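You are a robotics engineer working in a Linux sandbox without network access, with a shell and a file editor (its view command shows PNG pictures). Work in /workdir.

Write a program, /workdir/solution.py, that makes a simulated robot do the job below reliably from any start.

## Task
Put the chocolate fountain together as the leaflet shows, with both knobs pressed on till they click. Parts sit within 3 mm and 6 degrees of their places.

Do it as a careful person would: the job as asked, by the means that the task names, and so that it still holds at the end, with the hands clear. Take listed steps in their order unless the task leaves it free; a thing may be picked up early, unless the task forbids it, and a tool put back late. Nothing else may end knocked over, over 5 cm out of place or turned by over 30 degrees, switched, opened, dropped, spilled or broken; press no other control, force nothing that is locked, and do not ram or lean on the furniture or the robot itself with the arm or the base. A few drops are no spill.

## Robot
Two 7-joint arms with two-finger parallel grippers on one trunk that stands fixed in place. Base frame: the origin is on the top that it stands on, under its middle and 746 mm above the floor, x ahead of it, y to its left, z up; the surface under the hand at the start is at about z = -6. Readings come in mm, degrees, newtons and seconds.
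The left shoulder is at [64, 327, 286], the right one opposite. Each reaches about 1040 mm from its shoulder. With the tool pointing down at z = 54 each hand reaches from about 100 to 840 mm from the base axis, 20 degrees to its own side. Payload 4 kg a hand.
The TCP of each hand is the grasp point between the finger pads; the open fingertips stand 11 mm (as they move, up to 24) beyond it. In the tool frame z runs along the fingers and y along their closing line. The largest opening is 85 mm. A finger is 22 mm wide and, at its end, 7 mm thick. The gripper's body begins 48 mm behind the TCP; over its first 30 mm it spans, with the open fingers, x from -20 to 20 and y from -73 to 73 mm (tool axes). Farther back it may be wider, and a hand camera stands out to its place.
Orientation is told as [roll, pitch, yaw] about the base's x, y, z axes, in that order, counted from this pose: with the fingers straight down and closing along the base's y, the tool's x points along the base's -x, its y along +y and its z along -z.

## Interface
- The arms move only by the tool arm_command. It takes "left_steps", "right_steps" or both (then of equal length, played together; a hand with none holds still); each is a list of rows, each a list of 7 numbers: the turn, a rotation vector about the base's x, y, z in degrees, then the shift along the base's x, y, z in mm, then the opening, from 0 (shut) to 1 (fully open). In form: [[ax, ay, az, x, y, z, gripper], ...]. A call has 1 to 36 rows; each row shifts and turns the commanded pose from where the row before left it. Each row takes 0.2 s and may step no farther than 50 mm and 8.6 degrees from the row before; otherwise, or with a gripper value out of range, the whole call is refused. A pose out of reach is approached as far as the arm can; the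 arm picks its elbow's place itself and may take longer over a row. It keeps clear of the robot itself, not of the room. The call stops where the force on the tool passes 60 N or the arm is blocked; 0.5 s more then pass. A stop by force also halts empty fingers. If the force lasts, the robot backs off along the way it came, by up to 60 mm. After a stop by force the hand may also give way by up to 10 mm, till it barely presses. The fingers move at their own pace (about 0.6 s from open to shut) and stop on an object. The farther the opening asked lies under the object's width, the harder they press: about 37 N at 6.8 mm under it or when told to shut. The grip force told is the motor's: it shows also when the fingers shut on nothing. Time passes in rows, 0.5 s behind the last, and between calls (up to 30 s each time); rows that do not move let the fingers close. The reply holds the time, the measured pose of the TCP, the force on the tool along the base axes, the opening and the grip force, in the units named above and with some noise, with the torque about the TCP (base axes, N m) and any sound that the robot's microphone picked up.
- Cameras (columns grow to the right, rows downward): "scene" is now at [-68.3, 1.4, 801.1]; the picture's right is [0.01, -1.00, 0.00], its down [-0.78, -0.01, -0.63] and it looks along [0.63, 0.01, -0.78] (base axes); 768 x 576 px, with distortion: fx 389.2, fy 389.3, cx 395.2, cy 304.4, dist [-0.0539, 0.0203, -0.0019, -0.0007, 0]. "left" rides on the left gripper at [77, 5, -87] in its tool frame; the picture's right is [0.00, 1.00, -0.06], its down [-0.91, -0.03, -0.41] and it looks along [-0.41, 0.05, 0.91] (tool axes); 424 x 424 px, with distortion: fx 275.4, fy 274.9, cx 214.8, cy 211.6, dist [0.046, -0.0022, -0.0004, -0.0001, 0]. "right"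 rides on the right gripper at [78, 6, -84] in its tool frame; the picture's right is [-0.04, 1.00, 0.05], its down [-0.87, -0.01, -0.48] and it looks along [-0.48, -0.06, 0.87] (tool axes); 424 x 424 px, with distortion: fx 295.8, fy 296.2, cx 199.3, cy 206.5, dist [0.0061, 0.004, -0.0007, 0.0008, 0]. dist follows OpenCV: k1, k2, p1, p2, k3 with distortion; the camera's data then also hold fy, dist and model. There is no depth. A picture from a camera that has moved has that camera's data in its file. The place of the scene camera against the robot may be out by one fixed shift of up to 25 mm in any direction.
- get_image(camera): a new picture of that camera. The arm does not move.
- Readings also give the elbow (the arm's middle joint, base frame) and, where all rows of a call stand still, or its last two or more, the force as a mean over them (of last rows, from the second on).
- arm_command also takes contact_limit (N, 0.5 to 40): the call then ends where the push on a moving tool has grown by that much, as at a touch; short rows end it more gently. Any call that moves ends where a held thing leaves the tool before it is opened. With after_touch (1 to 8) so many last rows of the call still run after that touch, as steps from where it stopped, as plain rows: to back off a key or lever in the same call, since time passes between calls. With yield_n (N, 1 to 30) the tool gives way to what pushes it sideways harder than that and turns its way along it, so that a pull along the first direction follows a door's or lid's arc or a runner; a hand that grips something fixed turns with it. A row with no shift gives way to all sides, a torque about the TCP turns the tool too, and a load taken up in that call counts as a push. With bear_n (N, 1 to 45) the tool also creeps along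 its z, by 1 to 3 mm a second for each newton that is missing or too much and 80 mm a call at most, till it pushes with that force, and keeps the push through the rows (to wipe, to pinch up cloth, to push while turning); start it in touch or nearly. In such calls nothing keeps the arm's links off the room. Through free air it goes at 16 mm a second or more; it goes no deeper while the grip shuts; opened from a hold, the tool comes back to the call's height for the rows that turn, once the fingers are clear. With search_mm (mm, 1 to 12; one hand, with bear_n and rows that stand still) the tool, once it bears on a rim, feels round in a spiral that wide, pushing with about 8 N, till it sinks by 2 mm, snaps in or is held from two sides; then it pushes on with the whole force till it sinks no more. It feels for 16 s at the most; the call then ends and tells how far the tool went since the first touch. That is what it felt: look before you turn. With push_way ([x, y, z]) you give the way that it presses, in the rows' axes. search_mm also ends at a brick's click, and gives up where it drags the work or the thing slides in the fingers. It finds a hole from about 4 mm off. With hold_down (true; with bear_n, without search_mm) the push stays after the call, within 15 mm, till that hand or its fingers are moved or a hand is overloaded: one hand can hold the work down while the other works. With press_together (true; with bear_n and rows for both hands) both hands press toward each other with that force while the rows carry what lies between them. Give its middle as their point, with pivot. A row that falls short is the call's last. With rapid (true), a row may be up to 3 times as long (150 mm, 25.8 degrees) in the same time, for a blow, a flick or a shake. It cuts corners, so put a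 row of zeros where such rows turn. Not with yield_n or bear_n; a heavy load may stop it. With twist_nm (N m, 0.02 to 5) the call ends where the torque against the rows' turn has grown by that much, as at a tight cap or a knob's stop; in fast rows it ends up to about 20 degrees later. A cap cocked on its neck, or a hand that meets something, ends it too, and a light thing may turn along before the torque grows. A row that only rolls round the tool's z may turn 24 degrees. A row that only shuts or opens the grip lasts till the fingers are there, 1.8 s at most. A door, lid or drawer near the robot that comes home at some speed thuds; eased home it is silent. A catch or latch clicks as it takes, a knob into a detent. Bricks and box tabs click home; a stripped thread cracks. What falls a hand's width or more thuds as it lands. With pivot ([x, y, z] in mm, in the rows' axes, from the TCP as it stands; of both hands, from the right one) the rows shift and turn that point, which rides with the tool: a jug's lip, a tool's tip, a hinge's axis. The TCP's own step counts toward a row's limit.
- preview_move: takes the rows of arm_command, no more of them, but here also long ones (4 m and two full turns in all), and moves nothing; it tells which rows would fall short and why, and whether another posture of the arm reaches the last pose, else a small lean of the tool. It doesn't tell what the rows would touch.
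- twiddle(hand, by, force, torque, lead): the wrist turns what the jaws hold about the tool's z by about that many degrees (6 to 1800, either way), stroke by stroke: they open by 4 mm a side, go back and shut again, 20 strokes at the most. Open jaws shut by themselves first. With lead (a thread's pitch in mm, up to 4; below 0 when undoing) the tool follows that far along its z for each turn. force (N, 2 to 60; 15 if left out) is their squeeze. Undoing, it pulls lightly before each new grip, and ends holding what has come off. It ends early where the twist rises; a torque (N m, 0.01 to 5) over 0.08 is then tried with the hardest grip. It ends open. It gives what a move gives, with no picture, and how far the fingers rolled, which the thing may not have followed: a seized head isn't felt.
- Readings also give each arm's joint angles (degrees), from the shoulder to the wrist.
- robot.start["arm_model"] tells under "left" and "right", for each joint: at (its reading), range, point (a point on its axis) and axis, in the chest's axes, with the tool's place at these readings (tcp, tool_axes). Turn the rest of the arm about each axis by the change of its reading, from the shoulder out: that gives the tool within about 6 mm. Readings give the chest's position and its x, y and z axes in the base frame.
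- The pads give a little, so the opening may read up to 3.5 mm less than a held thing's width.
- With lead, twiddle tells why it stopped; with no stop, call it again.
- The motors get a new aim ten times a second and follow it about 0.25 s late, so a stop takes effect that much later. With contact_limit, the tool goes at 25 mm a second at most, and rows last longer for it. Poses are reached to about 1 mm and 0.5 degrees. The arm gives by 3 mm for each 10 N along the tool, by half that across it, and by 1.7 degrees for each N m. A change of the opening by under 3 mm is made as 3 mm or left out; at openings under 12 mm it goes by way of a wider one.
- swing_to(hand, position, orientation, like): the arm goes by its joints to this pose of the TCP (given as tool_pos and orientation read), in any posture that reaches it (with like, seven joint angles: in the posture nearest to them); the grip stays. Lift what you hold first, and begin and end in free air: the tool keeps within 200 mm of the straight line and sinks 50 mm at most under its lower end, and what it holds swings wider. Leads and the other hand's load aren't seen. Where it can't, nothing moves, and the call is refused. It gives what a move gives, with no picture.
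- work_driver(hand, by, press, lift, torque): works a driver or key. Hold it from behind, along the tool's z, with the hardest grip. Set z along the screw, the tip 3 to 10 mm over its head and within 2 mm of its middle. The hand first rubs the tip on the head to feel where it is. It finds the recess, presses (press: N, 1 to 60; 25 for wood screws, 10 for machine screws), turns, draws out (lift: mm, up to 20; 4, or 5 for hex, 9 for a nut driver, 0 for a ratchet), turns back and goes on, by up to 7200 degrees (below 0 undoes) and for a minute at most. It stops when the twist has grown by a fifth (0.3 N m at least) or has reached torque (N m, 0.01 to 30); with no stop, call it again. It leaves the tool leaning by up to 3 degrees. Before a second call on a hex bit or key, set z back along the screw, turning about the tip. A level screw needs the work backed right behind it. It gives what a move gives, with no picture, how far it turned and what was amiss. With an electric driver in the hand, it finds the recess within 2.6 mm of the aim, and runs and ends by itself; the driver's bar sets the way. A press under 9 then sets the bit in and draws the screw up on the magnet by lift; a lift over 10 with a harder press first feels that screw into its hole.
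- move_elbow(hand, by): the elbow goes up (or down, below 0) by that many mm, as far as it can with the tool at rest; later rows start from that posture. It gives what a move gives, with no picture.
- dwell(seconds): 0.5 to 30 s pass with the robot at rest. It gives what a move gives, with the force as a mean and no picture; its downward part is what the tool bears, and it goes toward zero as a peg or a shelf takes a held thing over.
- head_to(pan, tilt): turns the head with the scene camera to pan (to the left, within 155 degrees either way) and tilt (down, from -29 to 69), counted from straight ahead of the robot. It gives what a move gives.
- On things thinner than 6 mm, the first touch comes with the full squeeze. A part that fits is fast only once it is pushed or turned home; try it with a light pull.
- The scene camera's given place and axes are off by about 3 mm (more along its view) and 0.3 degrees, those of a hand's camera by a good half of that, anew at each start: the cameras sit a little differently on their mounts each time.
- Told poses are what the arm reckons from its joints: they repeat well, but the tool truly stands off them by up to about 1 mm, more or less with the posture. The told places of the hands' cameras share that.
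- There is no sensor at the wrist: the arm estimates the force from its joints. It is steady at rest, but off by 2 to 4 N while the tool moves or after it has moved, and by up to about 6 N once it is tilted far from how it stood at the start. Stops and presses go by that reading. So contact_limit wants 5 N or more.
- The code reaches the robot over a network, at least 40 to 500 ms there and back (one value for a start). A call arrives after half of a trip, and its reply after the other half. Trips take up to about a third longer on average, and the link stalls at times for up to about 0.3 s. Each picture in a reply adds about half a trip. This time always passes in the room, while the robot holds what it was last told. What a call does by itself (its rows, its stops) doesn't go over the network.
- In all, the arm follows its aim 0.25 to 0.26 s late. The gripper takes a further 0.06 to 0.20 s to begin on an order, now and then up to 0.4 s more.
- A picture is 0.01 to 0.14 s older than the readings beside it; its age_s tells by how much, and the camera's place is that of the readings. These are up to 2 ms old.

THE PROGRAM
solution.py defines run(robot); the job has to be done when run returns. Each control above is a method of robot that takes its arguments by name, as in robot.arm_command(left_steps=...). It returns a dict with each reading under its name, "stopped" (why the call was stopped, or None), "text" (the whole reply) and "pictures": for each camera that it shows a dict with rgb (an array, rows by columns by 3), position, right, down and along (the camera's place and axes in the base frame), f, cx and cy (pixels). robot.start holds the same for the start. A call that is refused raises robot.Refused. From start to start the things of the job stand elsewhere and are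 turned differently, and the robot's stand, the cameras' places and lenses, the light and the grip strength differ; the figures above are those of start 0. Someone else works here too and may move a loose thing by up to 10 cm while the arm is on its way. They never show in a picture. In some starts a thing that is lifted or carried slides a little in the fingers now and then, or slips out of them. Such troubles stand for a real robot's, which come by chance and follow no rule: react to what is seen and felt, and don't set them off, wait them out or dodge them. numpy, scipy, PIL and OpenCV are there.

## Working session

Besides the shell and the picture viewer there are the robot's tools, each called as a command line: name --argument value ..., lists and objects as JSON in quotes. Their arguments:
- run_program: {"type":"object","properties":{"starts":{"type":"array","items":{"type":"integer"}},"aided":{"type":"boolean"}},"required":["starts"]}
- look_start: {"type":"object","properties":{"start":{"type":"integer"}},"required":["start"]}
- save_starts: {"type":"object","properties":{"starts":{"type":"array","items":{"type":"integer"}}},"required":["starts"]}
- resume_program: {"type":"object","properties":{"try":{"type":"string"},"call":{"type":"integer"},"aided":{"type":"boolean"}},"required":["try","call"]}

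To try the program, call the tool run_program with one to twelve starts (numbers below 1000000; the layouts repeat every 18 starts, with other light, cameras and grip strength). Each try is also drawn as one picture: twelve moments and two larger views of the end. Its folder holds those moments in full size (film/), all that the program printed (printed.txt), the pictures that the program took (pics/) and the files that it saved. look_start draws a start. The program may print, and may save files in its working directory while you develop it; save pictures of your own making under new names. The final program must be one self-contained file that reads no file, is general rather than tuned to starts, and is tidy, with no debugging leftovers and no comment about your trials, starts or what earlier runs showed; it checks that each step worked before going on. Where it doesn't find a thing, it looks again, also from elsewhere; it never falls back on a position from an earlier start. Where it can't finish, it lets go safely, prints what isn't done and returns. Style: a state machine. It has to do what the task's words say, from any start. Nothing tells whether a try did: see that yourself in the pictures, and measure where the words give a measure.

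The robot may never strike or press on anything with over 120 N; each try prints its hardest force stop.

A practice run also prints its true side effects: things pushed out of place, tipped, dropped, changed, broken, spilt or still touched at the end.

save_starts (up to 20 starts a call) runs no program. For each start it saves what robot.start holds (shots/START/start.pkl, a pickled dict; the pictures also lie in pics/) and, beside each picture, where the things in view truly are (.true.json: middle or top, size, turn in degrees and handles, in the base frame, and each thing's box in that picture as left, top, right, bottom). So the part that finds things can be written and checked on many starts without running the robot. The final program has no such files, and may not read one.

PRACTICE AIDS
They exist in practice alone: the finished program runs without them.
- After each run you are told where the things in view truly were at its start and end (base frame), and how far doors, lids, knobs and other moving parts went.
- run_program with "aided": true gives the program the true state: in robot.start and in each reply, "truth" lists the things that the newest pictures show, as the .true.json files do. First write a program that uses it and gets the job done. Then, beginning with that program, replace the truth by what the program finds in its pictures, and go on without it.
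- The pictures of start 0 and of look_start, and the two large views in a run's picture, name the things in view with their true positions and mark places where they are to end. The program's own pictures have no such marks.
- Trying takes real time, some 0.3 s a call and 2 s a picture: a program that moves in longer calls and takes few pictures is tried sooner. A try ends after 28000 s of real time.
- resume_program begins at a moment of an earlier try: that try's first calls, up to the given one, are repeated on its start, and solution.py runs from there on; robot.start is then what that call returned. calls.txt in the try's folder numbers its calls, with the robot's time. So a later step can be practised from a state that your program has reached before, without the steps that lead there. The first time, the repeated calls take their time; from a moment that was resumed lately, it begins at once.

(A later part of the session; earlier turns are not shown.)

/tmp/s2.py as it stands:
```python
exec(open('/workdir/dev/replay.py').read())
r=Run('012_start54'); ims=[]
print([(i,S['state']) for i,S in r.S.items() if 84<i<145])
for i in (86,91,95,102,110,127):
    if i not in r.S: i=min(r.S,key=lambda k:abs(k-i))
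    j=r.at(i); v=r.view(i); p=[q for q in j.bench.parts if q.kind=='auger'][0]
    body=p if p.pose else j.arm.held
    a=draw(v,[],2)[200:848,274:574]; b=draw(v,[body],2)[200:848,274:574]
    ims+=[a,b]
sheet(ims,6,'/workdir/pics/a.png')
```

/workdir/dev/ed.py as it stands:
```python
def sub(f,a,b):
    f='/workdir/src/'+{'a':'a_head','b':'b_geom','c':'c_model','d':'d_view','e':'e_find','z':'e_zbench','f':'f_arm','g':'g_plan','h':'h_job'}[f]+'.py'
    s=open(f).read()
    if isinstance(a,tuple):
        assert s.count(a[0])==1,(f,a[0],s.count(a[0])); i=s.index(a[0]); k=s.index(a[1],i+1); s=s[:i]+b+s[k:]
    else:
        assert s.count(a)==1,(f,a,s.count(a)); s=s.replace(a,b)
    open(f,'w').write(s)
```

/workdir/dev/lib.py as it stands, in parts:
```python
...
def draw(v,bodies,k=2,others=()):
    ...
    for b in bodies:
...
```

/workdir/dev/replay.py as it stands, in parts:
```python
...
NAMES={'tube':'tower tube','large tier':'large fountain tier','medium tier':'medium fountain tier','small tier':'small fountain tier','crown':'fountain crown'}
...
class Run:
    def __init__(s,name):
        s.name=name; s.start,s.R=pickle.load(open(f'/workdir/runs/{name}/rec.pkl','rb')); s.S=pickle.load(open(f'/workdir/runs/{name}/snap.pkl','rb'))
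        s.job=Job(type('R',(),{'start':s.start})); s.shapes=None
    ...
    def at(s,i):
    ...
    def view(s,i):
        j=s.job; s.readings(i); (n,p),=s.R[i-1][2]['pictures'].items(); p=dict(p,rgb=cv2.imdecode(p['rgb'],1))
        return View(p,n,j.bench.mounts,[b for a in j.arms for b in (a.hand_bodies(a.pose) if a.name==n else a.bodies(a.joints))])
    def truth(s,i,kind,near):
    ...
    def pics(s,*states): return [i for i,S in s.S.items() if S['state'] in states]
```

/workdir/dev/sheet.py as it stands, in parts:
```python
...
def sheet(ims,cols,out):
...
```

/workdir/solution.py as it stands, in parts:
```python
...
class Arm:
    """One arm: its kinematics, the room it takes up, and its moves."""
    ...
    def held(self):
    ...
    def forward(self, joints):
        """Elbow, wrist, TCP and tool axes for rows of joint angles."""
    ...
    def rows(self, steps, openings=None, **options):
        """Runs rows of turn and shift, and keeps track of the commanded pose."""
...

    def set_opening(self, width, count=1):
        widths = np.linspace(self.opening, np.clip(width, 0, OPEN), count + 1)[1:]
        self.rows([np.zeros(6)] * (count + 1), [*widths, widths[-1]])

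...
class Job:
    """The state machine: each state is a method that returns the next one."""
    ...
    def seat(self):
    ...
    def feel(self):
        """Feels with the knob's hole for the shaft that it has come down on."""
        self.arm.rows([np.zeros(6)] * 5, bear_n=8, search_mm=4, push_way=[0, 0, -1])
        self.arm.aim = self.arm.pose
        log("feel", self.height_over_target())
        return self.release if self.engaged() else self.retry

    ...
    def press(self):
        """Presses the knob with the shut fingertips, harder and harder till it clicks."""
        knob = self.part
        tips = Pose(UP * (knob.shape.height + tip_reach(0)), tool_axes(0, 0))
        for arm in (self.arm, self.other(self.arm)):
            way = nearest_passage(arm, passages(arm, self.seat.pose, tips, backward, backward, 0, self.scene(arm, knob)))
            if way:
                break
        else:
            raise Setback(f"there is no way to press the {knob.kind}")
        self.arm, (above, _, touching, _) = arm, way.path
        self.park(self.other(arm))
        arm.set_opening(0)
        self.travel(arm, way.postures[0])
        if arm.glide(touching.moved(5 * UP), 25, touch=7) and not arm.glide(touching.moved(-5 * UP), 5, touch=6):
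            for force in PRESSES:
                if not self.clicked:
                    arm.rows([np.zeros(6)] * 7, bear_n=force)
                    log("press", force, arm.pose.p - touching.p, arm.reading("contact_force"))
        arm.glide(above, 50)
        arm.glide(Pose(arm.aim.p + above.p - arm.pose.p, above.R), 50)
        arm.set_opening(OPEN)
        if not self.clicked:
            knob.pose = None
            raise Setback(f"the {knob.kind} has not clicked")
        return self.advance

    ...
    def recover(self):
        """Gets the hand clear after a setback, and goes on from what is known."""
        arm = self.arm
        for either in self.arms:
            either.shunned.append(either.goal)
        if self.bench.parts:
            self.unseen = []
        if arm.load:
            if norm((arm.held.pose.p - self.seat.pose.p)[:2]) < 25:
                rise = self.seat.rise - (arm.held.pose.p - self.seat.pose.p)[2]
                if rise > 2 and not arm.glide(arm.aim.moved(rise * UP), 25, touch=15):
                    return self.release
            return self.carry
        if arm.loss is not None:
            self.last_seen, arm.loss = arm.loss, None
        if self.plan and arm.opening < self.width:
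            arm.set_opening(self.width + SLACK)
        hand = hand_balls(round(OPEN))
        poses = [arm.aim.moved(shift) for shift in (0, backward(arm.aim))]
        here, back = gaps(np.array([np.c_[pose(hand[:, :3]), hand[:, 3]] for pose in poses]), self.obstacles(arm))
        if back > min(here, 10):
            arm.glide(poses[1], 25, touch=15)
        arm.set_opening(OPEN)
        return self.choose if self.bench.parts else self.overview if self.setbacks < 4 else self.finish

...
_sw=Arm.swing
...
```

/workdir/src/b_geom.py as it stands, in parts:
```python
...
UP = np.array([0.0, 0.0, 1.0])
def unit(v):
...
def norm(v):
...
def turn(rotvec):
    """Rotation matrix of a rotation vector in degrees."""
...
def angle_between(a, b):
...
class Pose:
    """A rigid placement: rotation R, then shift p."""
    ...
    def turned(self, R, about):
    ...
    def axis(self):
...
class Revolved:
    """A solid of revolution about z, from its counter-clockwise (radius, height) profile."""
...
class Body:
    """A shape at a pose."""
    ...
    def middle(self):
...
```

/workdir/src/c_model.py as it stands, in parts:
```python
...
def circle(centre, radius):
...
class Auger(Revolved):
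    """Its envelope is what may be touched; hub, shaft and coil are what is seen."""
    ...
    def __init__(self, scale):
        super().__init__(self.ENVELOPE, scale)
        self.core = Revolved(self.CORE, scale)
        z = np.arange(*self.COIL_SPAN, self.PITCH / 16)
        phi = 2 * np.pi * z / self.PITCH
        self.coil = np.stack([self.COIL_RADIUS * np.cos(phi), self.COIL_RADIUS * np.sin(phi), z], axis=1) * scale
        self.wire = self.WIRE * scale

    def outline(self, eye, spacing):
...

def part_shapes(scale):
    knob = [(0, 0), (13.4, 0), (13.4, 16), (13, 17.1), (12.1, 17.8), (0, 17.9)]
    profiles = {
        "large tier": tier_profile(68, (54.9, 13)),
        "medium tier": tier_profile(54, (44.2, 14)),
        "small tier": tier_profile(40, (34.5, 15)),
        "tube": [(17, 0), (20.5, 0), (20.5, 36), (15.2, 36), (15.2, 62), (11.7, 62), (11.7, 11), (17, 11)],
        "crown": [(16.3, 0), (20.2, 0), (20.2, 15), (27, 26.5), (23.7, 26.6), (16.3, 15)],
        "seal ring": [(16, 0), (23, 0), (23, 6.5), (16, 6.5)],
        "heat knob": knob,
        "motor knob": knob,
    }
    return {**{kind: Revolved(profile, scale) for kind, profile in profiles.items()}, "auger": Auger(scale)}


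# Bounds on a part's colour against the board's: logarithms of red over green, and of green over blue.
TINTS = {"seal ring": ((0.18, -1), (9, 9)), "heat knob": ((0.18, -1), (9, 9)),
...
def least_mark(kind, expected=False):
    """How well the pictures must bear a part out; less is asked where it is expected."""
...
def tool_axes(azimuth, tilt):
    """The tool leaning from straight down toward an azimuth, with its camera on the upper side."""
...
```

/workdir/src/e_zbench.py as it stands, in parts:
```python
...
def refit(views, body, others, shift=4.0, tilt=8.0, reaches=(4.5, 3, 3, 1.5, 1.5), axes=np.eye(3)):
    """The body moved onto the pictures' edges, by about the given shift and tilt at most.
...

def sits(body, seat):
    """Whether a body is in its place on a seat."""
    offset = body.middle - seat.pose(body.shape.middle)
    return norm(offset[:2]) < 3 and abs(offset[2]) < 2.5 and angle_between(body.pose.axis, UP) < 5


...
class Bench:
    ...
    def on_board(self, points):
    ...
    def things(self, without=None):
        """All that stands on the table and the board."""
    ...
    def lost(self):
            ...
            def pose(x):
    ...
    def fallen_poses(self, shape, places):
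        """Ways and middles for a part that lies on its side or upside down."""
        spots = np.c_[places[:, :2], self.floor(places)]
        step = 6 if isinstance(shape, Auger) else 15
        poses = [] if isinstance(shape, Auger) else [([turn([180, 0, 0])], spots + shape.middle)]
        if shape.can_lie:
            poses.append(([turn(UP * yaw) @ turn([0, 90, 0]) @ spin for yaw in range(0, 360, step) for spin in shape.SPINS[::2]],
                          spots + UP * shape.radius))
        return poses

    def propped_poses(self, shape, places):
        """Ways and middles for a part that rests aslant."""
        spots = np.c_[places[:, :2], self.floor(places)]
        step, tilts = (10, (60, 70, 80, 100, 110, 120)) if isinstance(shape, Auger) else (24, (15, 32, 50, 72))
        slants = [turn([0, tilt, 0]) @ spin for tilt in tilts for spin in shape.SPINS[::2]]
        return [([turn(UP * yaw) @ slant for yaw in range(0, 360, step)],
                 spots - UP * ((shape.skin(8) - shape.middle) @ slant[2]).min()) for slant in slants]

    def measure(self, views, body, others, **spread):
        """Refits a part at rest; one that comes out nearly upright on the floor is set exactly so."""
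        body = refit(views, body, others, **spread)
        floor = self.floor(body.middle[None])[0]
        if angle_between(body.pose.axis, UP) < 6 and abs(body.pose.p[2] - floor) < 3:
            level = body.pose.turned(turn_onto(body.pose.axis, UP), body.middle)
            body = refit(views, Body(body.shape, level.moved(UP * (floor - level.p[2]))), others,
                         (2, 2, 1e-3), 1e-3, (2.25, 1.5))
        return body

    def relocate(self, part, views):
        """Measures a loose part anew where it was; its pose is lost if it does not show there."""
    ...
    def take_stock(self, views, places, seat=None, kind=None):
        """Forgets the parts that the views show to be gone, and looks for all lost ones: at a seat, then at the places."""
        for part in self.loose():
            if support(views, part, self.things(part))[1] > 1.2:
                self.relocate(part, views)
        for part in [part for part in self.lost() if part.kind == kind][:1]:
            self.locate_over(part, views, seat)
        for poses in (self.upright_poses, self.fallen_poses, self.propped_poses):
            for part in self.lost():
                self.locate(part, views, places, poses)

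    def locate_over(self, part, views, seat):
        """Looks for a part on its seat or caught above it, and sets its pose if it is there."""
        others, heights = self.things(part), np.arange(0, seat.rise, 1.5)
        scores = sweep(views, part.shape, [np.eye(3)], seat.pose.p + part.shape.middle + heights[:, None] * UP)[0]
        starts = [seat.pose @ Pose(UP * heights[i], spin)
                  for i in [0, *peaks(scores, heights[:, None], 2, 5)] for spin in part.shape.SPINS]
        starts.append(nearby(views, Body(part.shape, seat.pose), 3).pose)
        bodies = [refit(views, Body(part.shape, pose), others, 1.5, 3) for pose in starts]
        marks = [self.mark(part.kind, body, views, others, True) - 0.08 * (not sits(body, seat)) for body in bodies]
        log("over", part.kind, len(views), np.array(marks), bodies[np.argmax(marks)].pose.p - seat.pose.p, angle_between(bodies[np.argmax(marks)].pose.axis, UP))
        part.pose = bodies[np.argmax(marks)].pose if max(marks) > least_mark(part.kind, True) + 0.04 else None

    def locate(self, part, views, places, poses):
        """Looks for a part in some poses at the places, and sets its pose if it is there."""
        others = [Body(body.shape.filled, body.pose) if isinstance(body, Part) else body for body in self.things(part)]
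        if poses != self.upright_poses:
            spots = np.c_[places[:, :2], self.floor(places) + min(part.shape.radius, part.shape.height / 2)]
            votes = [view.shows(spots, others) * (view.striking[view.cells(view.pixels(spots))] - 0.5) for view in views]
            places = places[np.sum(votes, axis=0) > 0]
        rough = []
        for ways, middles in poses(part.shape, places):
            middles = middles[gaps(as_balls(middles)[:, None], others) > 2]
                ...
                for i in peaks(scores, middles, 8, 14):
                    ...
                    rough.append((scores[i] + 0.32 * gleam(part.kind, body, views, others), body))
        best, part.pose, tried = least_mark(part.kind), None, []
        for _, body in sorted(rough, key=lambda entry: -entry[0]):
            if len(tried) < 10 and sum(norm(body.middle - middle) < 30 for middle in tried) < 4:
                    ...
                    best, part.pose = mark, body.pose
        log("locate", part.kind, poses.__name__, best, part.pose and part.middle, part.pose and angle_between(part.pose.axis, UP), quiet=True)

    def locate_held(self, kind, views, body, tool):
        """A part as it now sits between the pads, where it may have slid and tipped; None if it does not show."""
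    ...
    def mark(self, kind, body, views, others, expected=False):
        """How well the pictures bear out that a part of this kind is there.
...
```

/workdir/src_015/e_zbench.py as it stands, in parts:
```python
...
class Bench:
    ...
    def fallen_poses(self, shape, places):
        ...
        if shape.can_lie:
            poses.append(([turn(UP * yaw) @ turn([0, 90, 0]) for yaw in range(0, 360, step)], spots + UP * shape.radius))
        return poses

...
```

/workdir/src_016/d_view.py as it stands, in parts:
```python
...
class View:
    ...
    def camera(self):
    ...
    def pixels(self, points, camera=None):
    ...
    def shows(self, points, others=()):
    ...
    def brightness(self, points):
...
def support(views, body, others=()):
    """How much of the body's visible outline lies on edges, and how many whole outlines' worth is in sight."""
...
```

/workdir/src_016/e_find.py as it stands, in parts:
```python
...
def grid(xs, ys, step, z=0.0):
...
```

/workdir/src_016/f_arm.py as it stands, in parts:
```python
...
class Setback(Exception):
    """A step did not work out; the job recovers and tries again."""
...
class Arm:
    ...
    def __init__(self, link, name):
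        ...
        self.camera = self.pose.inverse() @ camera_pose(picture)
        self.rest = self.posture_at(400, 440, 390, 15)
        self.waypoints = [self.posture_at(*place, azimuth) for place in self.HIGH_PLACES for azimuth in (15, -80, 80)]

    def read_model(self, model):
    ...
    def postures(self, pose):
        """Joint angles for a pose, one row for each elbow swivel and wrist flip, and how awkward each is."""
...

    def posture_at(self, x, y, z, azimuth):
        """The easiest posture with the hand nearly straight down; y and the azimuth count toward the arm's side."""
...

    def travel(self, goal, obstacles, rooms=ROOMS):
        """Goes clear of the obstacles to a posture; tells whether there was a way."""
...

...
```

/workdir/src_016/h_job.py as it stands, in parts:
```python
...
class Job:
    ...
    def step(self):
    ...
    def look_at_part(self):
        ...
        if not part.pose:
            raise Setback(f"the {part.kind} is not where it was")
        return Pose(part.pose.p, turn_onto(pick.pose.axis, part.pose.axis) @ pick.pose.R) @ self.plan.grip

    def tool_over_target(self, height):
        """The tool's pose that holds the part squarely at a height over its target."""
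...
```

View /workdir/pics/a.png

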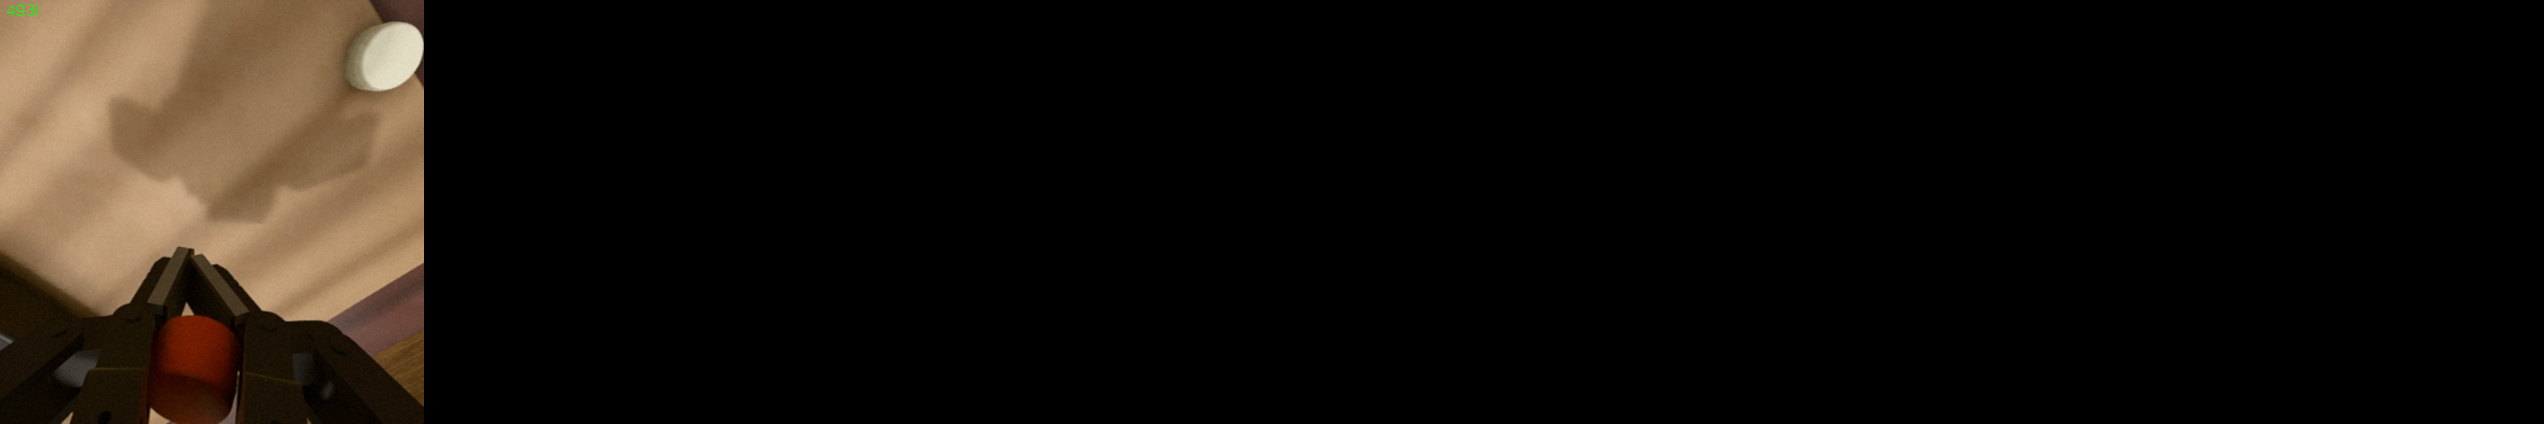

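```bash
cd /workdir; cat > /tmp/t1.py <<'E'
exec(open('/workdir/dev/replay.py').read())
r=Run('016_start75')
ims=[]
for i in [i for i in r.pics('grasp') if i>500]:
    j=r.at(i); v=r.view(i)
    t=r.truth(i,j.part.kind,j.part.middle); print(i,j.part.kind,j.part.middle.round(),j.part.pose.axis,t and (t['centre'],t.get('tilt')))
    u=v.pixels(j.part.middle)*2; im=cv2.getRectSubPix(draw(v,[j.part],2),(220,220),(float(u[0]),float(u[1]))); cv2.putText(im,str(i),(5,15),0,.5,(0,255,0)); ims.append(im)
sheet(ims,7,'/workdir/pics/a.png')
E
python3 /tmp/t1.py | awk 'NR%3==1'
```

```text
504 heat knob [557. 270.   9.] [-0. -0.  1.] ([563.0, 261.0, 21.0], 87)
527 heat knob [563. 262.  18.] [0.01 0.13 0.99] ([563.0, 261.0, 21.0], 87)
602 heat knob [559. 268.  20.] [0.98 0.18 0.04] ([559.0, 267.0, 21.0], 87)
653 motor knob [560. 383.  16.] [ 0. -0.  1.] ([560.0, 382.0, 17.0], 0)
687 motor knob [594. 317.  20.] [-0.84  0.54  0.08] ([596.0, 315.0, 21.0], 90)
848 motor knob [ 502. -339.   20.] [0.02 0.13 0.99] ([502.0, -342.0, 17.0], 180)
921 motor knob [530. 123.  57.] [ 0.05 -0.02 -1.  ] ([528.0, 123.0, 55.0], 180)
945 motor knob [461. 313.  21.] [ 1.    0.03 -0.04] ([462.0, 313.0, 21.0], 87)
```

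View /workdir/pics/a.png

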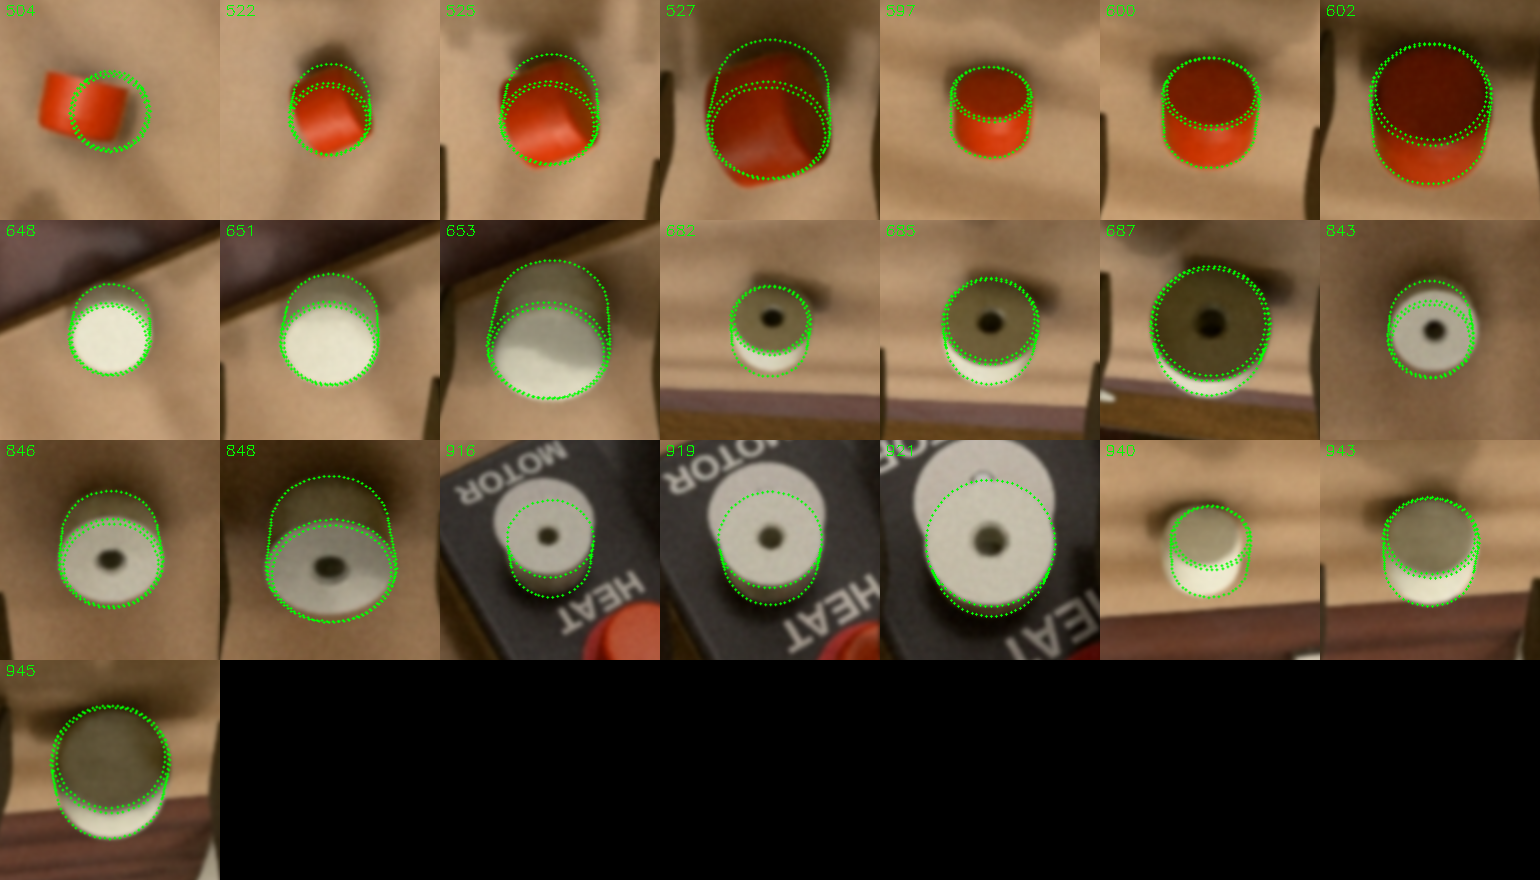

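```bash
cd /workdir; python3 dev/rec.py 016_start73 calls 496-507 | cut -c1-330 | sed 's/"left joints.*//' ; python3 dev/rec.py 016_start73 calls 311-317 | cut -c1-260| sed 's/".* joints.*//'; grep -h 'locate' runs/016_start75/log.txt | tail -12
```

```text
496 swing_to {'hand': 'left', 'position': [634.8, -23.7, 171.4], 'orientation': [-0.0, -6.3, -159.9], 'like': [29.3, 65.3, 0.0, 21.4, -4.8, 97.3, -49.9]} -> (1047.8, [634.6, -23.4, 170.9], [1.4, -0.4, 0.6], 85.0, 0.0, '', {})
497 get_image {'camera': 'left'} -> (None, None, None, None, None, '', {'taken': ''})
498 swing_to {'hand': 'left', 'position': [520.0, 20.0, 420.0], 'orientation': [-0.0, 10.0, -100.0], 'like': [38.7, 45.1, 0.0, 18.1, 10.3, 121.3, -113.7]} -> it found no way there; nothing moved
499 swing_to {'hand': 'left', 'position': [586.5, -9.5, 299.0], 'orientation': [-4.6, 2.1, -131.5], 'like': [33.9, 55.4, -1.0, 19.4, 3.7, 109.5, -82.0]} -> (1051.8, [586.3, -9.2, 299.0], [1.1, -0.5, -1.0], 85.0, 0.1, '', {})
500 swing_to {'hand': 'left', 'position': [520.0, 20.0, 420.0], 'orientation': [-0.0, 10.0, -100.0], 'like': [38.7, 45.1, 0.0, 18.1, 10.3, 121.3, -113.7]} -> it found no way there; nothing moved
501 swing_to {'hand': 'left', 'position': [555.5, 3.2, 360.8], 'orientation': [-3.4, 6.6, -116.2], 'like': [36.3, 50.3, -0.5, 18.7, 7.0, 115.4, -97.8]} -> (1053.7, [555.5, 3.7, 361.6], [1.8, 1.4, 0.4], 85.0, 0.0, '', {})
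502 swing_to {'hand': 'left', 'position': [520.0, 20.0, 420.0], 'orientation': [-0.0, 10.0, -100.0], 'like': [38.7, 45.1, 0.0, 18.1, 10.3, 121.3, -113.7]} -> it found no way there; nothing moved
503 swing_to {'hand': 'left', 'position': [538.3, 11.1, 390.8], 'orientation': [-1.9, 8.5, -108.2], 'like': [37.5, 47.7, -0.2, 18.4, 8.6, 118.3, -105.8]} -> (1055.5, [537.6, 11.0, 390.3], [3.1, 0.1, -0.8], 85.0, 0.0, '', {})
504 swing_to {'hand': 'left', 'position': [520.0, 20.0, 420.0], 'orientation': [-0.0, 10.0, -100.0], 'like': [38.7, 45.1, 0.0, 18.1, 10.3, 121.3, -113.7]} -> it found no way there; nothing moved
505 arm_command {'left_steps': ('3x sum', [1.0, -2.2, 7.9, -18.3, 8.9, 29.2], 85.0)} -> (1057.1, [524.9, 18.1, 408.6], [2.6, 0.3, -0.7], 85.0, 0.0, '', {'left hand out of reach, approached as far as the arm can': 'row 3 (row 3: joint 6 at its end (1 is at the shoulder); short by 12.0 mm and 3.0 degrees)', 
506 arm_command {'left_steps': ('15x sum', [0.0, 0.0, 0.0, -2.4, -11.3, 69.0], 85.0), 'contact_limit': 15} -> (1058.2, [524.1, 18.2, 412.1], [1.5, 1.4, -1.8], 85.0, 0.0, '', {'left hand out of reach, approached as far as the arm can': 'row 2 (row 2: joint 6 at its end (1 is at the shoulder); short by 6.0 mm and 0.0 degrees)', "l
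507 arm_command {'left_steps': ('2x sum', [0.0, 0.0, 0.0, 0.0, 0.0, 0.0], 85.0)} -> (1059.3, [524.1, 18.2, 412.0], [1.6, 1.4, -1.9], 85.0, 0.0, '', {
311 swing_to {'hand': 'right', 'position': [570.1, -182.0, 309.7], 'orientation': [38.5, 36.7, 160.5], 'like': [40.7, 41.6, 0.0, 66.3, 45.9, 95.7, -78.6]} -> (683.1, [570.0, -181.6, 310.2], [0.7, -0.2, -4.1], 28.7, 35.3, '', {})
312 swing_to {'hand': 'right', 'position': [537.6, -134.5, 403.7], 'orientation': [178.9, 82.1, -51.2], 'like': [71.9, 46.1, 25.0, 92.0, 73.5, 93.1, -132.4]} -> it found no way there; nothing moved
313 swing_to {'hand': 'right', 'position': [557.5, -174.7, 343.8], 'orientation': [51.6, 66.2, 171.0], 'like': [56.3, 43.8, 12.5, 79.2, 59.7, 94.4, -105.5]} -> (685.6, [557.5, -174.6, 344.0], [-0.1, -2.1, -3.5], 28.7, 35.9, '', {})
314 swing_to {'hand': 'right', 'position': [537.6, -134.5, 403.7], 'orientation': [178.9, 82.1, -51.2], 'like': [71.9, 46.1, 25.0, 92.0, 73.5, 93.1, -132.4]} -> it found no way there; nothing moved
315 swing_to {'hand': 'right', 'position': [549.5, -158.6, 372.0], 'orientation': [72.0, 80.3, -164.7], 'like': [64.1, 45.0, 18.8, 85.6, 66.6, 93.7, -119.0]} -> (687.4, [549.3, -158.3, 372.3], [1.3, -2.3, -2.4], 28.7, 35.6, '', {})
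316 swing_to {'hand': 'right', 'position': [537.6, -134.5, 403.7], 'orientation': [178.9, 82.1, -51.2], 'like': [71.9, 46.1, 25.0, 92.0, 73.5, 93.1, -132.4]} -> (689.0, [537.3, -134.5, 403.9], [2.0, -2.1, -0.7], 28.7, 35.4, '', {})
317 swing_to {'hand': 'right', 'position': [537.6, -134.5, 293.7], 'orientation': [178.9, 82.1, -51.2], 'like': [71.8, 58.4, 25.0, 92.9, 68.1, 88.9, -143.8]} -> (690.5, [537.4, -134.3, 293.4], [0.9, 0.0, -0.2], 28.7, 35.5, '', {})
q[50] locate tube fallen_poses 0.54 [737.11 341.39  13.15] 89.50
q[124] locate auger upright_poses 0.42 [456.88 144.72 121.42] 0.00
q[288] locate medium tier upright_poses 0.63 [ 568.91 -369.3    25.87] 0.00
q[393] locate small tier upright_poses 0.64 [663.15 -10.39  25.87] 0.00
q[448] locate crown upright_poses 0.60 [ 438.14 -351.34   20.43] 0.00
q[520] locate heat knob upright_poses 0.38 [562.33 261.52  19.16] 6.49
q[595] locate heat knob upright_poses 0.38 None None
q[595] locate heat knob fallen_poses 0.57 [559.91 268.81  20.81] 86.49
q[678] locate motor knob upright_poses 0.42 None None
q[678] locate motor knob fallen_poses 0.50 [595.05 316.35  21.03] 91.39
q[912] locate motor knob upright_poses 0.42 None None
q[912] locate motor knob fallen_poses 0.50 [528.56 123.08  55.61] 177.20
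```

```bash
cd /workdir; cat > /tmp/e.py <<'E'
exec(open('/workdir/dev/ed.py').read())
sub('c','''def part_shapes(scale):
    knob = [(0, 0), (13.4, 0), (13.4, 16), (13, 17.1), (12.1, 17.8), (0, 17.9)]
''','''class Knob(Revolved):
    """Its two ends look alike but for the dark hole in the lower one."""

    def __init__(self, scale):
        super().__init__([(0, 0), (13.4, 0), (13.4, 16), (13, 17.1), (12.1, 17.8), (0, 17.9)], scale)


def part_shapes(scale):
''')
sub('c','''        "heat knob": knob,
        "motor knob": knob,
    }
    return {**{kind: Revolved(profile, scale) for kind, profile in profiles.items()}, "auger": Auger(scale)}
''','''    }
    return {**{kind: Revolved(profile, scale) for kind, profile in profiles.items()},
            "heat knob": Knob(scale), "motor knob": Knob(scale), "auger": Auger(scale)}
''')
sub('z','''def sits(body, seat):''','''def right_way_round(views, knob, others):
    """The knob, turned end for end if that agrees better with where the pictures show its hole."""
    votes = 0.0
    for view, (z, sense) in itertools.product(views, ((knob.shape.height, 1), (0, -1))):
        middle, rim = (knob.pose(circle((0, 0, z), radius)[::4]) for radius in (1.5, 7.5))
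        sight = view.camera.p - middle[0]
        facing = sense * unit(sight) @ knob.pose.axis
        if facing > 0.3 and view.shows(rim, others).all():
            hole = view.brightness(middle).min() < view.brightness(rim).min() - 0.2
            votes += sense * (2 if hole else -1) * facing / norm(sight)
    return Body(knob.shape, knob.pose.turned(turn(180 * knob.pose.R[:, 0]), knob.middle)) if votes > 0 else knob


def sits(body, seat):''')
sub('z','''        body = refit(views, body, others, **spread)
        floor =''','''        body = refit(views, body, others, **spread)
        if isinstance(body.shape, Knob):
            body = right_way_round(views, body, others)
        floor =''')
sub('z',('''        for poses in (self.upright_poses, self.fallen_poses, self.propped_poses):''','''    def locate_over'''),'''        marks = {part: least_mark(part.kind) for part in self.lost()}
        for poses, part in itertools.product((self.upright_poses, self.fallen_poses, self.propped_poses), marks):
            if not part.pose:
                marks[part] = self.locate(part, views, places, poses, marks[part])
            elif marks[part] < least_mark(part.kind) + 0.1:
                around = places[norm((places - part.middle)[:, :2]) < 30]
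                marks[part] = self.locate(part, views, around, poses, marks[part] + 0.03)

''')
sub('z','''    def locate(self, part, views, places, poses):
        """Looks for a part in some poses at the places, and sets its pose if it is there."""''','''    def locate(self, part, views, places, poses, best):
        """Looks for a part in some poses at the places; sets its pose if that beats a mark, and gives the best mark."""''')
sub('z','''        best, part.pose, tried = least_mark(part.kind), None, []
''','''        tried = []
''')
sub('z','''angle_between(part.pose.axis, UP), quiet=True)
''','''angle_between(part.pose.axis, UP), quiet=True)
        return best
''')
sub('h','''            raise Setback(f"the {part.kind} is not where it was")
''','''            raise Setback(f"the {part.kind} is not where it was")
        if angle_between(part.pose.axis, pick.pose.axis) > 25:
            raise Setback(f"the {part.kind} lies another way round")
''')
sub('f','''        self.rest = self.posture_at(400, 440, 390, 15)
        self.waypoints = [self.posture_at(*place, azimuth) for place in self.HIGH_PLACES for azimuth in (15, -80, 80)]
''','''        self.rest, = self.easy_postures([(400, 440, 390)], [15])
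        self.waypoints = list(self.easy_postures(self.HIGH_PLACES, (15, -80, 80)))
''')
sub('f',('    def posture_at(','    def travel('),'''    def easy_postures(self, places, azimuths):
        """Postures with the hand nearly straight down, where it reaches; y and azimuth count toward the arm's side."""
        for (x, y, z), azimuth in itertools.product(places, azimuths):
            options, cost = self.postures(Pose([x, y * self.side, z], tool_axes(azimuth * self.side, 10)))
            if np.isfinite(cost.min()):
                yield options[cost.argmin()]

''')
E
python3 /tmp/e.py; cat > dev/searches.py <<'E'
exec(open('/workdir/dev/replay.py').read())
from multiprocessing import Pool
OUT=[]
def log(*a,quiet=False): OUT.append(a)
def one(job):
    name,i=job; r=Run(name); P_=r.pics('search'); allp=sorted(r.S); k=allp.index(i); own=[i]
    while allp[k-1] in P_ and 'scene' not in r.R[allp[k-1]-1][2]['pictures']: k-=1; own.append(allp[k])
    j=r.at(i); vs=[r.view(n) for n in own]; b=j.bench; lost=b.lost()
    if not lost: return f'{name} {i} nothing lost'
    kind=lost[0].kind; known=[p.middle for p in b.parts if p.pose and p.kind==kind]
    T=[t for n in own for t in r.R[n-1][2].get('truth') or [] if t['name']==NAMES.get(kind,kind) and all(norm(t['centre']-m)>15 for m in known)]
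    t=T[0] if T else None
    if len(own)>7 or not t:
        if len(sys.argv)<3: return f'{name} {i} wide {kind} {t and t["centre"]}'
        places=b.on_board(grid((-330, 350), (-600, 620), 3.5))
    else: places=np.array(t['centre'])+[31.3,-22.1,0]+grid((-150,151),(-150,151),3)
    OUT.clear(); t0=time.process_time(); b.take_stock(vs,places,j.seat,j.step.kind); p=lost[0]
    return f"{name[:3]}/{name[9:]} {i} {kind} n={len(vs)} {[round(float(o[3]),2) for o in OUT if o[0]=='locate']} "+(f"err {norm(p.middle-t['centre']) if t else -1:.1f} tilt {angle_between(p.pose.axis,UP):.0f}" if p.pose else 'LOST')+f" true {t and (t['centre'],t.get('tilt'))} cpu {time.process_time()-t0:.0f}"
jobs=[(os.path.basename(d),int(l[1:l.index(']')])) for d in sorted(glob.glob('/workdir/runs/'+sys.argv[1])) for l in open(d+'/log.txt') if ' SEARCH ' in l]
with Pool(2) as p:
    for o in p.map(one,jobs,1): print(o)
E
time python3 dev/searches.py '016*'
```

```text
016/73 267 medium tier n=4 [0.62] err 0.2 tilt 0 true ([660.0, -444.0, 23.0], 0) cpu 2
016/73 442 heat knob n=4 [0.7] err 0.8 tilt 0 true ([671.0, 180.0, 14.0], 0) cpu 1
016_start73 567 wide motor knob [696.0, 256.0, 14.0]
016/74 79 seal ring n=4 [0.7] err 0.7 tilt 0 true ([665.0, 226.0, 9.0], None) cpu 1
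016/74 156 auger n=6 [0.46] err 0.7 tilt 0 true ([469.0, 133.0, 124.0], 0) cpu 6
016/74 473 heat knob n=4 [0.68] err 1.4 tilt 0 true ([566.0, 312.0, 15.0], 0) cpu 1
016/74 499 heat knob n=4 [0.69] err 0.7 tilt 0 true ([567.0, 312.0, 15.0], 0) cpu 1
016/75 124 auger n=6 [0.43] err 0.9 tilt 0 true ([457.0, 144.0, 122.0], 0) cpu 5
016/75 288 medium tier n=4 [0.63] err 1.2 tilt 0 true ([568.0, -370.0, 26.0], 0) cpu 1
016/75 393 small tier n=6 [0.64] err 0.6 tilt 0 true ([663.0, -11.0, 26.0], 0) cpu 2
016/75 448 crown n=4 [0.6] err 1.4 tilt 0 true ([437.0, -352.0, 21.0], 0) cpu 1
016/75 520 heat knob n=6 [0.4, 0.56] err 1.1 tilt 88 true ([563.0, 261.0, 21.0], 87) cpu 2
016_start75 595 wide heat knob [559.0, 267.0, 21.0]
016/75 678 motor knob n=6 [0.42, 0.5, 0.53] err 1.7 tilt 91 true ([596.0, 315.0, 21.0], 90) cpu 4
016/75 912 motor knob n=6 [0.47, 0.5, 0.53] err 1.4 tilt 174 true ([528.0, 123.0, 55.0], 180) cpu 3
016/76 111 auger n=4 [0.46] err 0.7 tilt 0 true ([523.0, 197.0, 88.0], 0) cpu 4
016/76 209 large tier n=4 [0.72] err 0.3 tilt 0 true ([528.0, -235.0, 28.0], 0) cpu 2
016/76 453 heat knob n=6 [0.71] err 1.4 tilt 0 true ([646.0, 177.0, 18.0], 0) cpu 1
016/76 535 motor knob n=6 [0.7] err 1.1 tilt 0 true ([621.0, 242.0, 18.0], 0) cpu 1
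016/77 230 tube n=6 [0.38, 0.38, 0.52] err 0.3 tilt 53 true ([594.0, 216.0, 36.0], 53) cpu 17
016_start77 282 wide tube [594.0, 216.0, 36.0]
016/77 353 medium tier n=6 [] err 0.8 tilt 0 true ([568.0, 23.0, 149.0], 0) cpu 1
016/77 500 heat knob n=6 [0.71] err 0.8 tilt 0 true ([605.0, 278.0, 12.0], 0) cpu 1
016/77 573 motor knob n=4 [0.67] err 0.8 tilt 0 true ([615.0, 440.0, -1.0], 0) cpu 1
016/77 599 motor knob n=6 [0.66] err 0.8 tilt 0 true ([622.0, 327.0, 12.0], 0) cpu 1
016/78 163 tube n=6 [0.38, 0.38, 0.38] LOST true ([1455.0, 207.0, -724.0], 90) cpu 4
016_start78 215 wide tube [1455.0, 207.0, -724.0]
016_start78 373 wide tube None
016_start78 426 wide tube [1455.0, 207.0, -724.0]
016_start78 483 wide tube [1455.0, 207.0, -724.0]
016_start78 527 wide tube [1455.0, 207.0, -724.0]
016_start78 576 wide tube [1455.0, 207.0, -724.0]
real	0m38.527s
user	1m11.772s
sys	0m0.568s
```

```bash
cd /workdir; python3 dev/searches.py '015*' | cut -c1-150; cat > /tmp/t3.py <<'E'
exec(open('/workdir/dev/replay.py').read())
from multiprocessing import Pool
def one(name):
    r=Run(name); out=[]
    for i in r.pics('grasp'):
        j=r.at(i)
        if 'knob' not in j.part.kind: continue
        v=r.view(i); a0=j.part.pose.axis; m0=j.part.middle; k=j.part
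        j.bench.relocate(k,[v])
        if not k.pose: continue
        z,sense=(k.shape.height,1) if (v.camera.p-k.middle)@k.pose.axis>0 else (0,-1)
        middle, rim = (k.pose(circle((0, 0, z), radius)[::4]) for radius in (1.5, 7.5))
        out.append((round(float(v.brightness(rim).min()-v.brightness(middle).min()),2),name[:3]+'/'+name[9:],i,bool(a0@k.pose.axis<0),bool(v.shows(rim,j.bench.things(k)).all())))
    return out
with Pool(2) as p: O=sorted(sum(p.map(one,[os.path.basename(d) for d in sorted(glob.glob('/workdir/runs/01[56]*'))]),[]))
print(len(O),O[-16:],sum(o[4] for o in O))
E
python3 /tmp/t3.py
```

```text
015/58 133 auger n=6 [] err 1.0 tilt 0 true ([591.0, -24.0, 163.0], 0) cpu 4
015/58 298 tube n=4 [0.51] err 1.8 tilt 0 true ([564.0, 243.0, 40.0], 0) cpu 1
015/58 395 crown n=4 [0.56] err 1.7 tilt 0 true ([476.0, -352.0, 22.0], 0) cpu 1
015/66 142 auger n=6 [0.27, 0.27, 0.3] err 14.1 tilt 101 true ([540.0, -70.0, 90.0], 78) cpu 100
015/67 324 small tier n=6 [0.72] err 0.9 tilt 0 true ([663.0, -217.0, 24.0], 0) cpu 2
015/68 89 seal ring n=4 [0.48] err 2.3 tilt 27 true ([779.0, 9.0, 7.0], None) cpu 2
015/68 138 seal ring n=6 [] err 0.8 tilt 1 true ([511.0, -63.0, 66.0], None) cpu 2
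015/70 460 motor knob n=4 [0.7] err 0.8 tilt 0 true ([829.0, 317.0, 6.0], 0) cpu 1
134 [(-0.0, '015/67', 425, False, True), (-0.0, '015/70', 463, False, True), (-0.0, '016/73', 478, False, True), (-0.0, '016/75', 648, False, True), (-0.0, '016/77', 550, False, True), (-0.0, '016/77', 575, False, True), (0.01, '015/60', 424, False, True), (1.26, '016/75', 687, True, True), (1.35, '016/75', 919, False, True), (1.39, '016/75', 685, True, True), (1.45, '016/75', 916, False, True), (1.48, '016/75', 848, True, True), (1.53, '016/75', 682, True, True), (1.54, '016/75', 921, False, True), (1.6, '016/75', 846, True, True), (1.94, '016/75', 843, True, True)] 134
```

```bash
cd /workdir; cat > /tmp/e.py <<'E'
exec(open('/workdir/dev/ed.py').read())
sub('z','.min() - 0.2\n','.min() - 0.3\n')
sub('z','''            poses.append(([turn(UP * yaw) @ turn([0, 90, 0]) @ spin for yaw in range(0, 360, step) for spin in shape.SPINS[::2]],
                          spots + UP * shape.radius))
''','''            poses.append(([turn(UP * yaw) @ turn([0, 90, 0]) for yaw in range(0, 360, step)], spots + UP * shape.radius))
''')
sub('z','''[turn([0, tilt, 0]) @ spin for tilt in tilts for spin in shape.SPINS[::2]]''','''[turn([0, tilt, 0]) for tilt in tilts]''')
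sub('z','''def sits(body, seat):''','''def along_coil(views, auger, others):
    """The auger screwed along its coil, which looks the same everywhere and either way round, till its ends match."""
    ends = [(0, np.eye(3)), (auger.shape.height, turn([180, 0, 0]))]
    moves = [Pose(UP * z, turn(UP * 360 * z / auger.shape.pitch) @ flip)
             for end, flip in ends for z in end + np.arange(-32, 33, 4)]
    best = max((Body(auger.shape, auger.pose @ move) for move in moves), key=lambda body: support(views, body, others))
    return refit(views, best, others)


def sits(body, seat):''')
sub('z','''            body = right_way_round(views, body, others)
''','''            body = right_way_round(views, body, others)
        if isinstance(body.shape, Auger) and body.pose.axis[2] < 0.9 and len(views) > 2:
            body = along_coil(views, body, others)
''')
sub('c','''        self.wire = self.WIRE * scale
''','''        self.wire, self.pitch = self.WIRE * scale, self.PITCH * scale
''')
E
python3 /tmp/e.py; python3 dev/searches.py '015_start66'; sed 's/31.3,-22.1/10.1,20.7/' dev/searches.py > /tmp/s2.py; python3 /tmp/s2.py 015_start66
```

```text
015/66 142 auger n=6 [0.27, 0.27, 0.38] err 0.9 tilt 78 true ([540.0, -70.0, 90.0], 78) cpu 71
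015/66 142 auger n=6 [0.27, 0.27, 0.39] err 1.0 tilt 78 true ([540.0, -70.0, 90.0], 78) cpu 71
```

```bash
cd /workdir; cat > /tmp/e.py <<'E'
exec(open('/workdir/dev/ed.py').read())
sub('h','''        if arm.load:
            if norm((arm.held.pose.p - self.seat.pose.p)[:2]) < 25:
''','''        if arm.load:
            arm.hold(1)
            if norm((arm.held.pose.p - self.seat.pose.p)[:2]) < 25:
''')
sub('h','self.arm.rows([np.zeros(6)] * 5, bear_n=8','self.arm.hold(5, bear_n=8')
sub('h','arm.rows([np.zeros(6)] * 7, bear_n=force)','arm.hold(7, bear_n=force)')
sub('f','''    def set_opening(self''','''    def hold(self, count, **options):
        """Runs rows that stand still; like every move, this checks that the load is still held."""
        self.rows([np.zeros(6)] * count, **options)

    def set_opening(self''')
E
python3 /tmp/e.py; cat > dev/drop.py <<'E'


_carry=Job.carry; _align=Job.align; _arrive=Arm.arrive; _sw=Arm.swing; _D={}
def _drop(arm):
    w=arm.opening; r=arm.link.robot; log('DROPTEST',_J[0].part.kind,arm.pose.p,arm.pose.p-_J[0].seat.pose.p)
    r.arm_command(**{arm.name+'_steps':[[0,0,0,0,0,0,min(85,arm.width+14)/85]]*3}); r.arm_command(**{arm.name+'_steps':[[0,0,0,0,0,0,w/85]]*2})
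def carry(self):
    if not _D:
        g=np.random.default_rng(int(abs(self.link.robot.start['pictures']['scene']['f'])*1000)); _D['steps']={int(s):float(g.choice([0,40,60,80,110,140])) for s in g.choice(11,3,replace=False)}; log('DROPTEST plan',_D['steps'])
    _D['at']=_D['steps'].pop(11-len(self.todo),None)
    return _carry(self)
def align(self):
    if _D.get('at') is not None: _D['at']=None; _drop(self.arm)
    return _align(self)
def swing(self,start,end):
    if _D.get('at') and self.load:
        way=np.linspace(start,end,60); near=norm((self.forward(way)[2]-_J[0].seat.pose.p)[:,:2])<_D['at']
        if near.any() and 0<near.argmax()<58:
            _D['at']=None; _sw(self,start,way[near.argmax()]); _drop(self); self.hold(1); start=way[near.argmax()]
    return _sw(self,start,end)
Job.carry=carry; Job.align=align; Arm.swing=swing
E
cat src/*.py dev/debug.py dev/drop.py > solution.py; python3 -c "import solution"; python3 -m pyflakes solution.py 2>&1 | head -5; cp -r src src_017
```

```text
python3.13: No module named pyflakes
```

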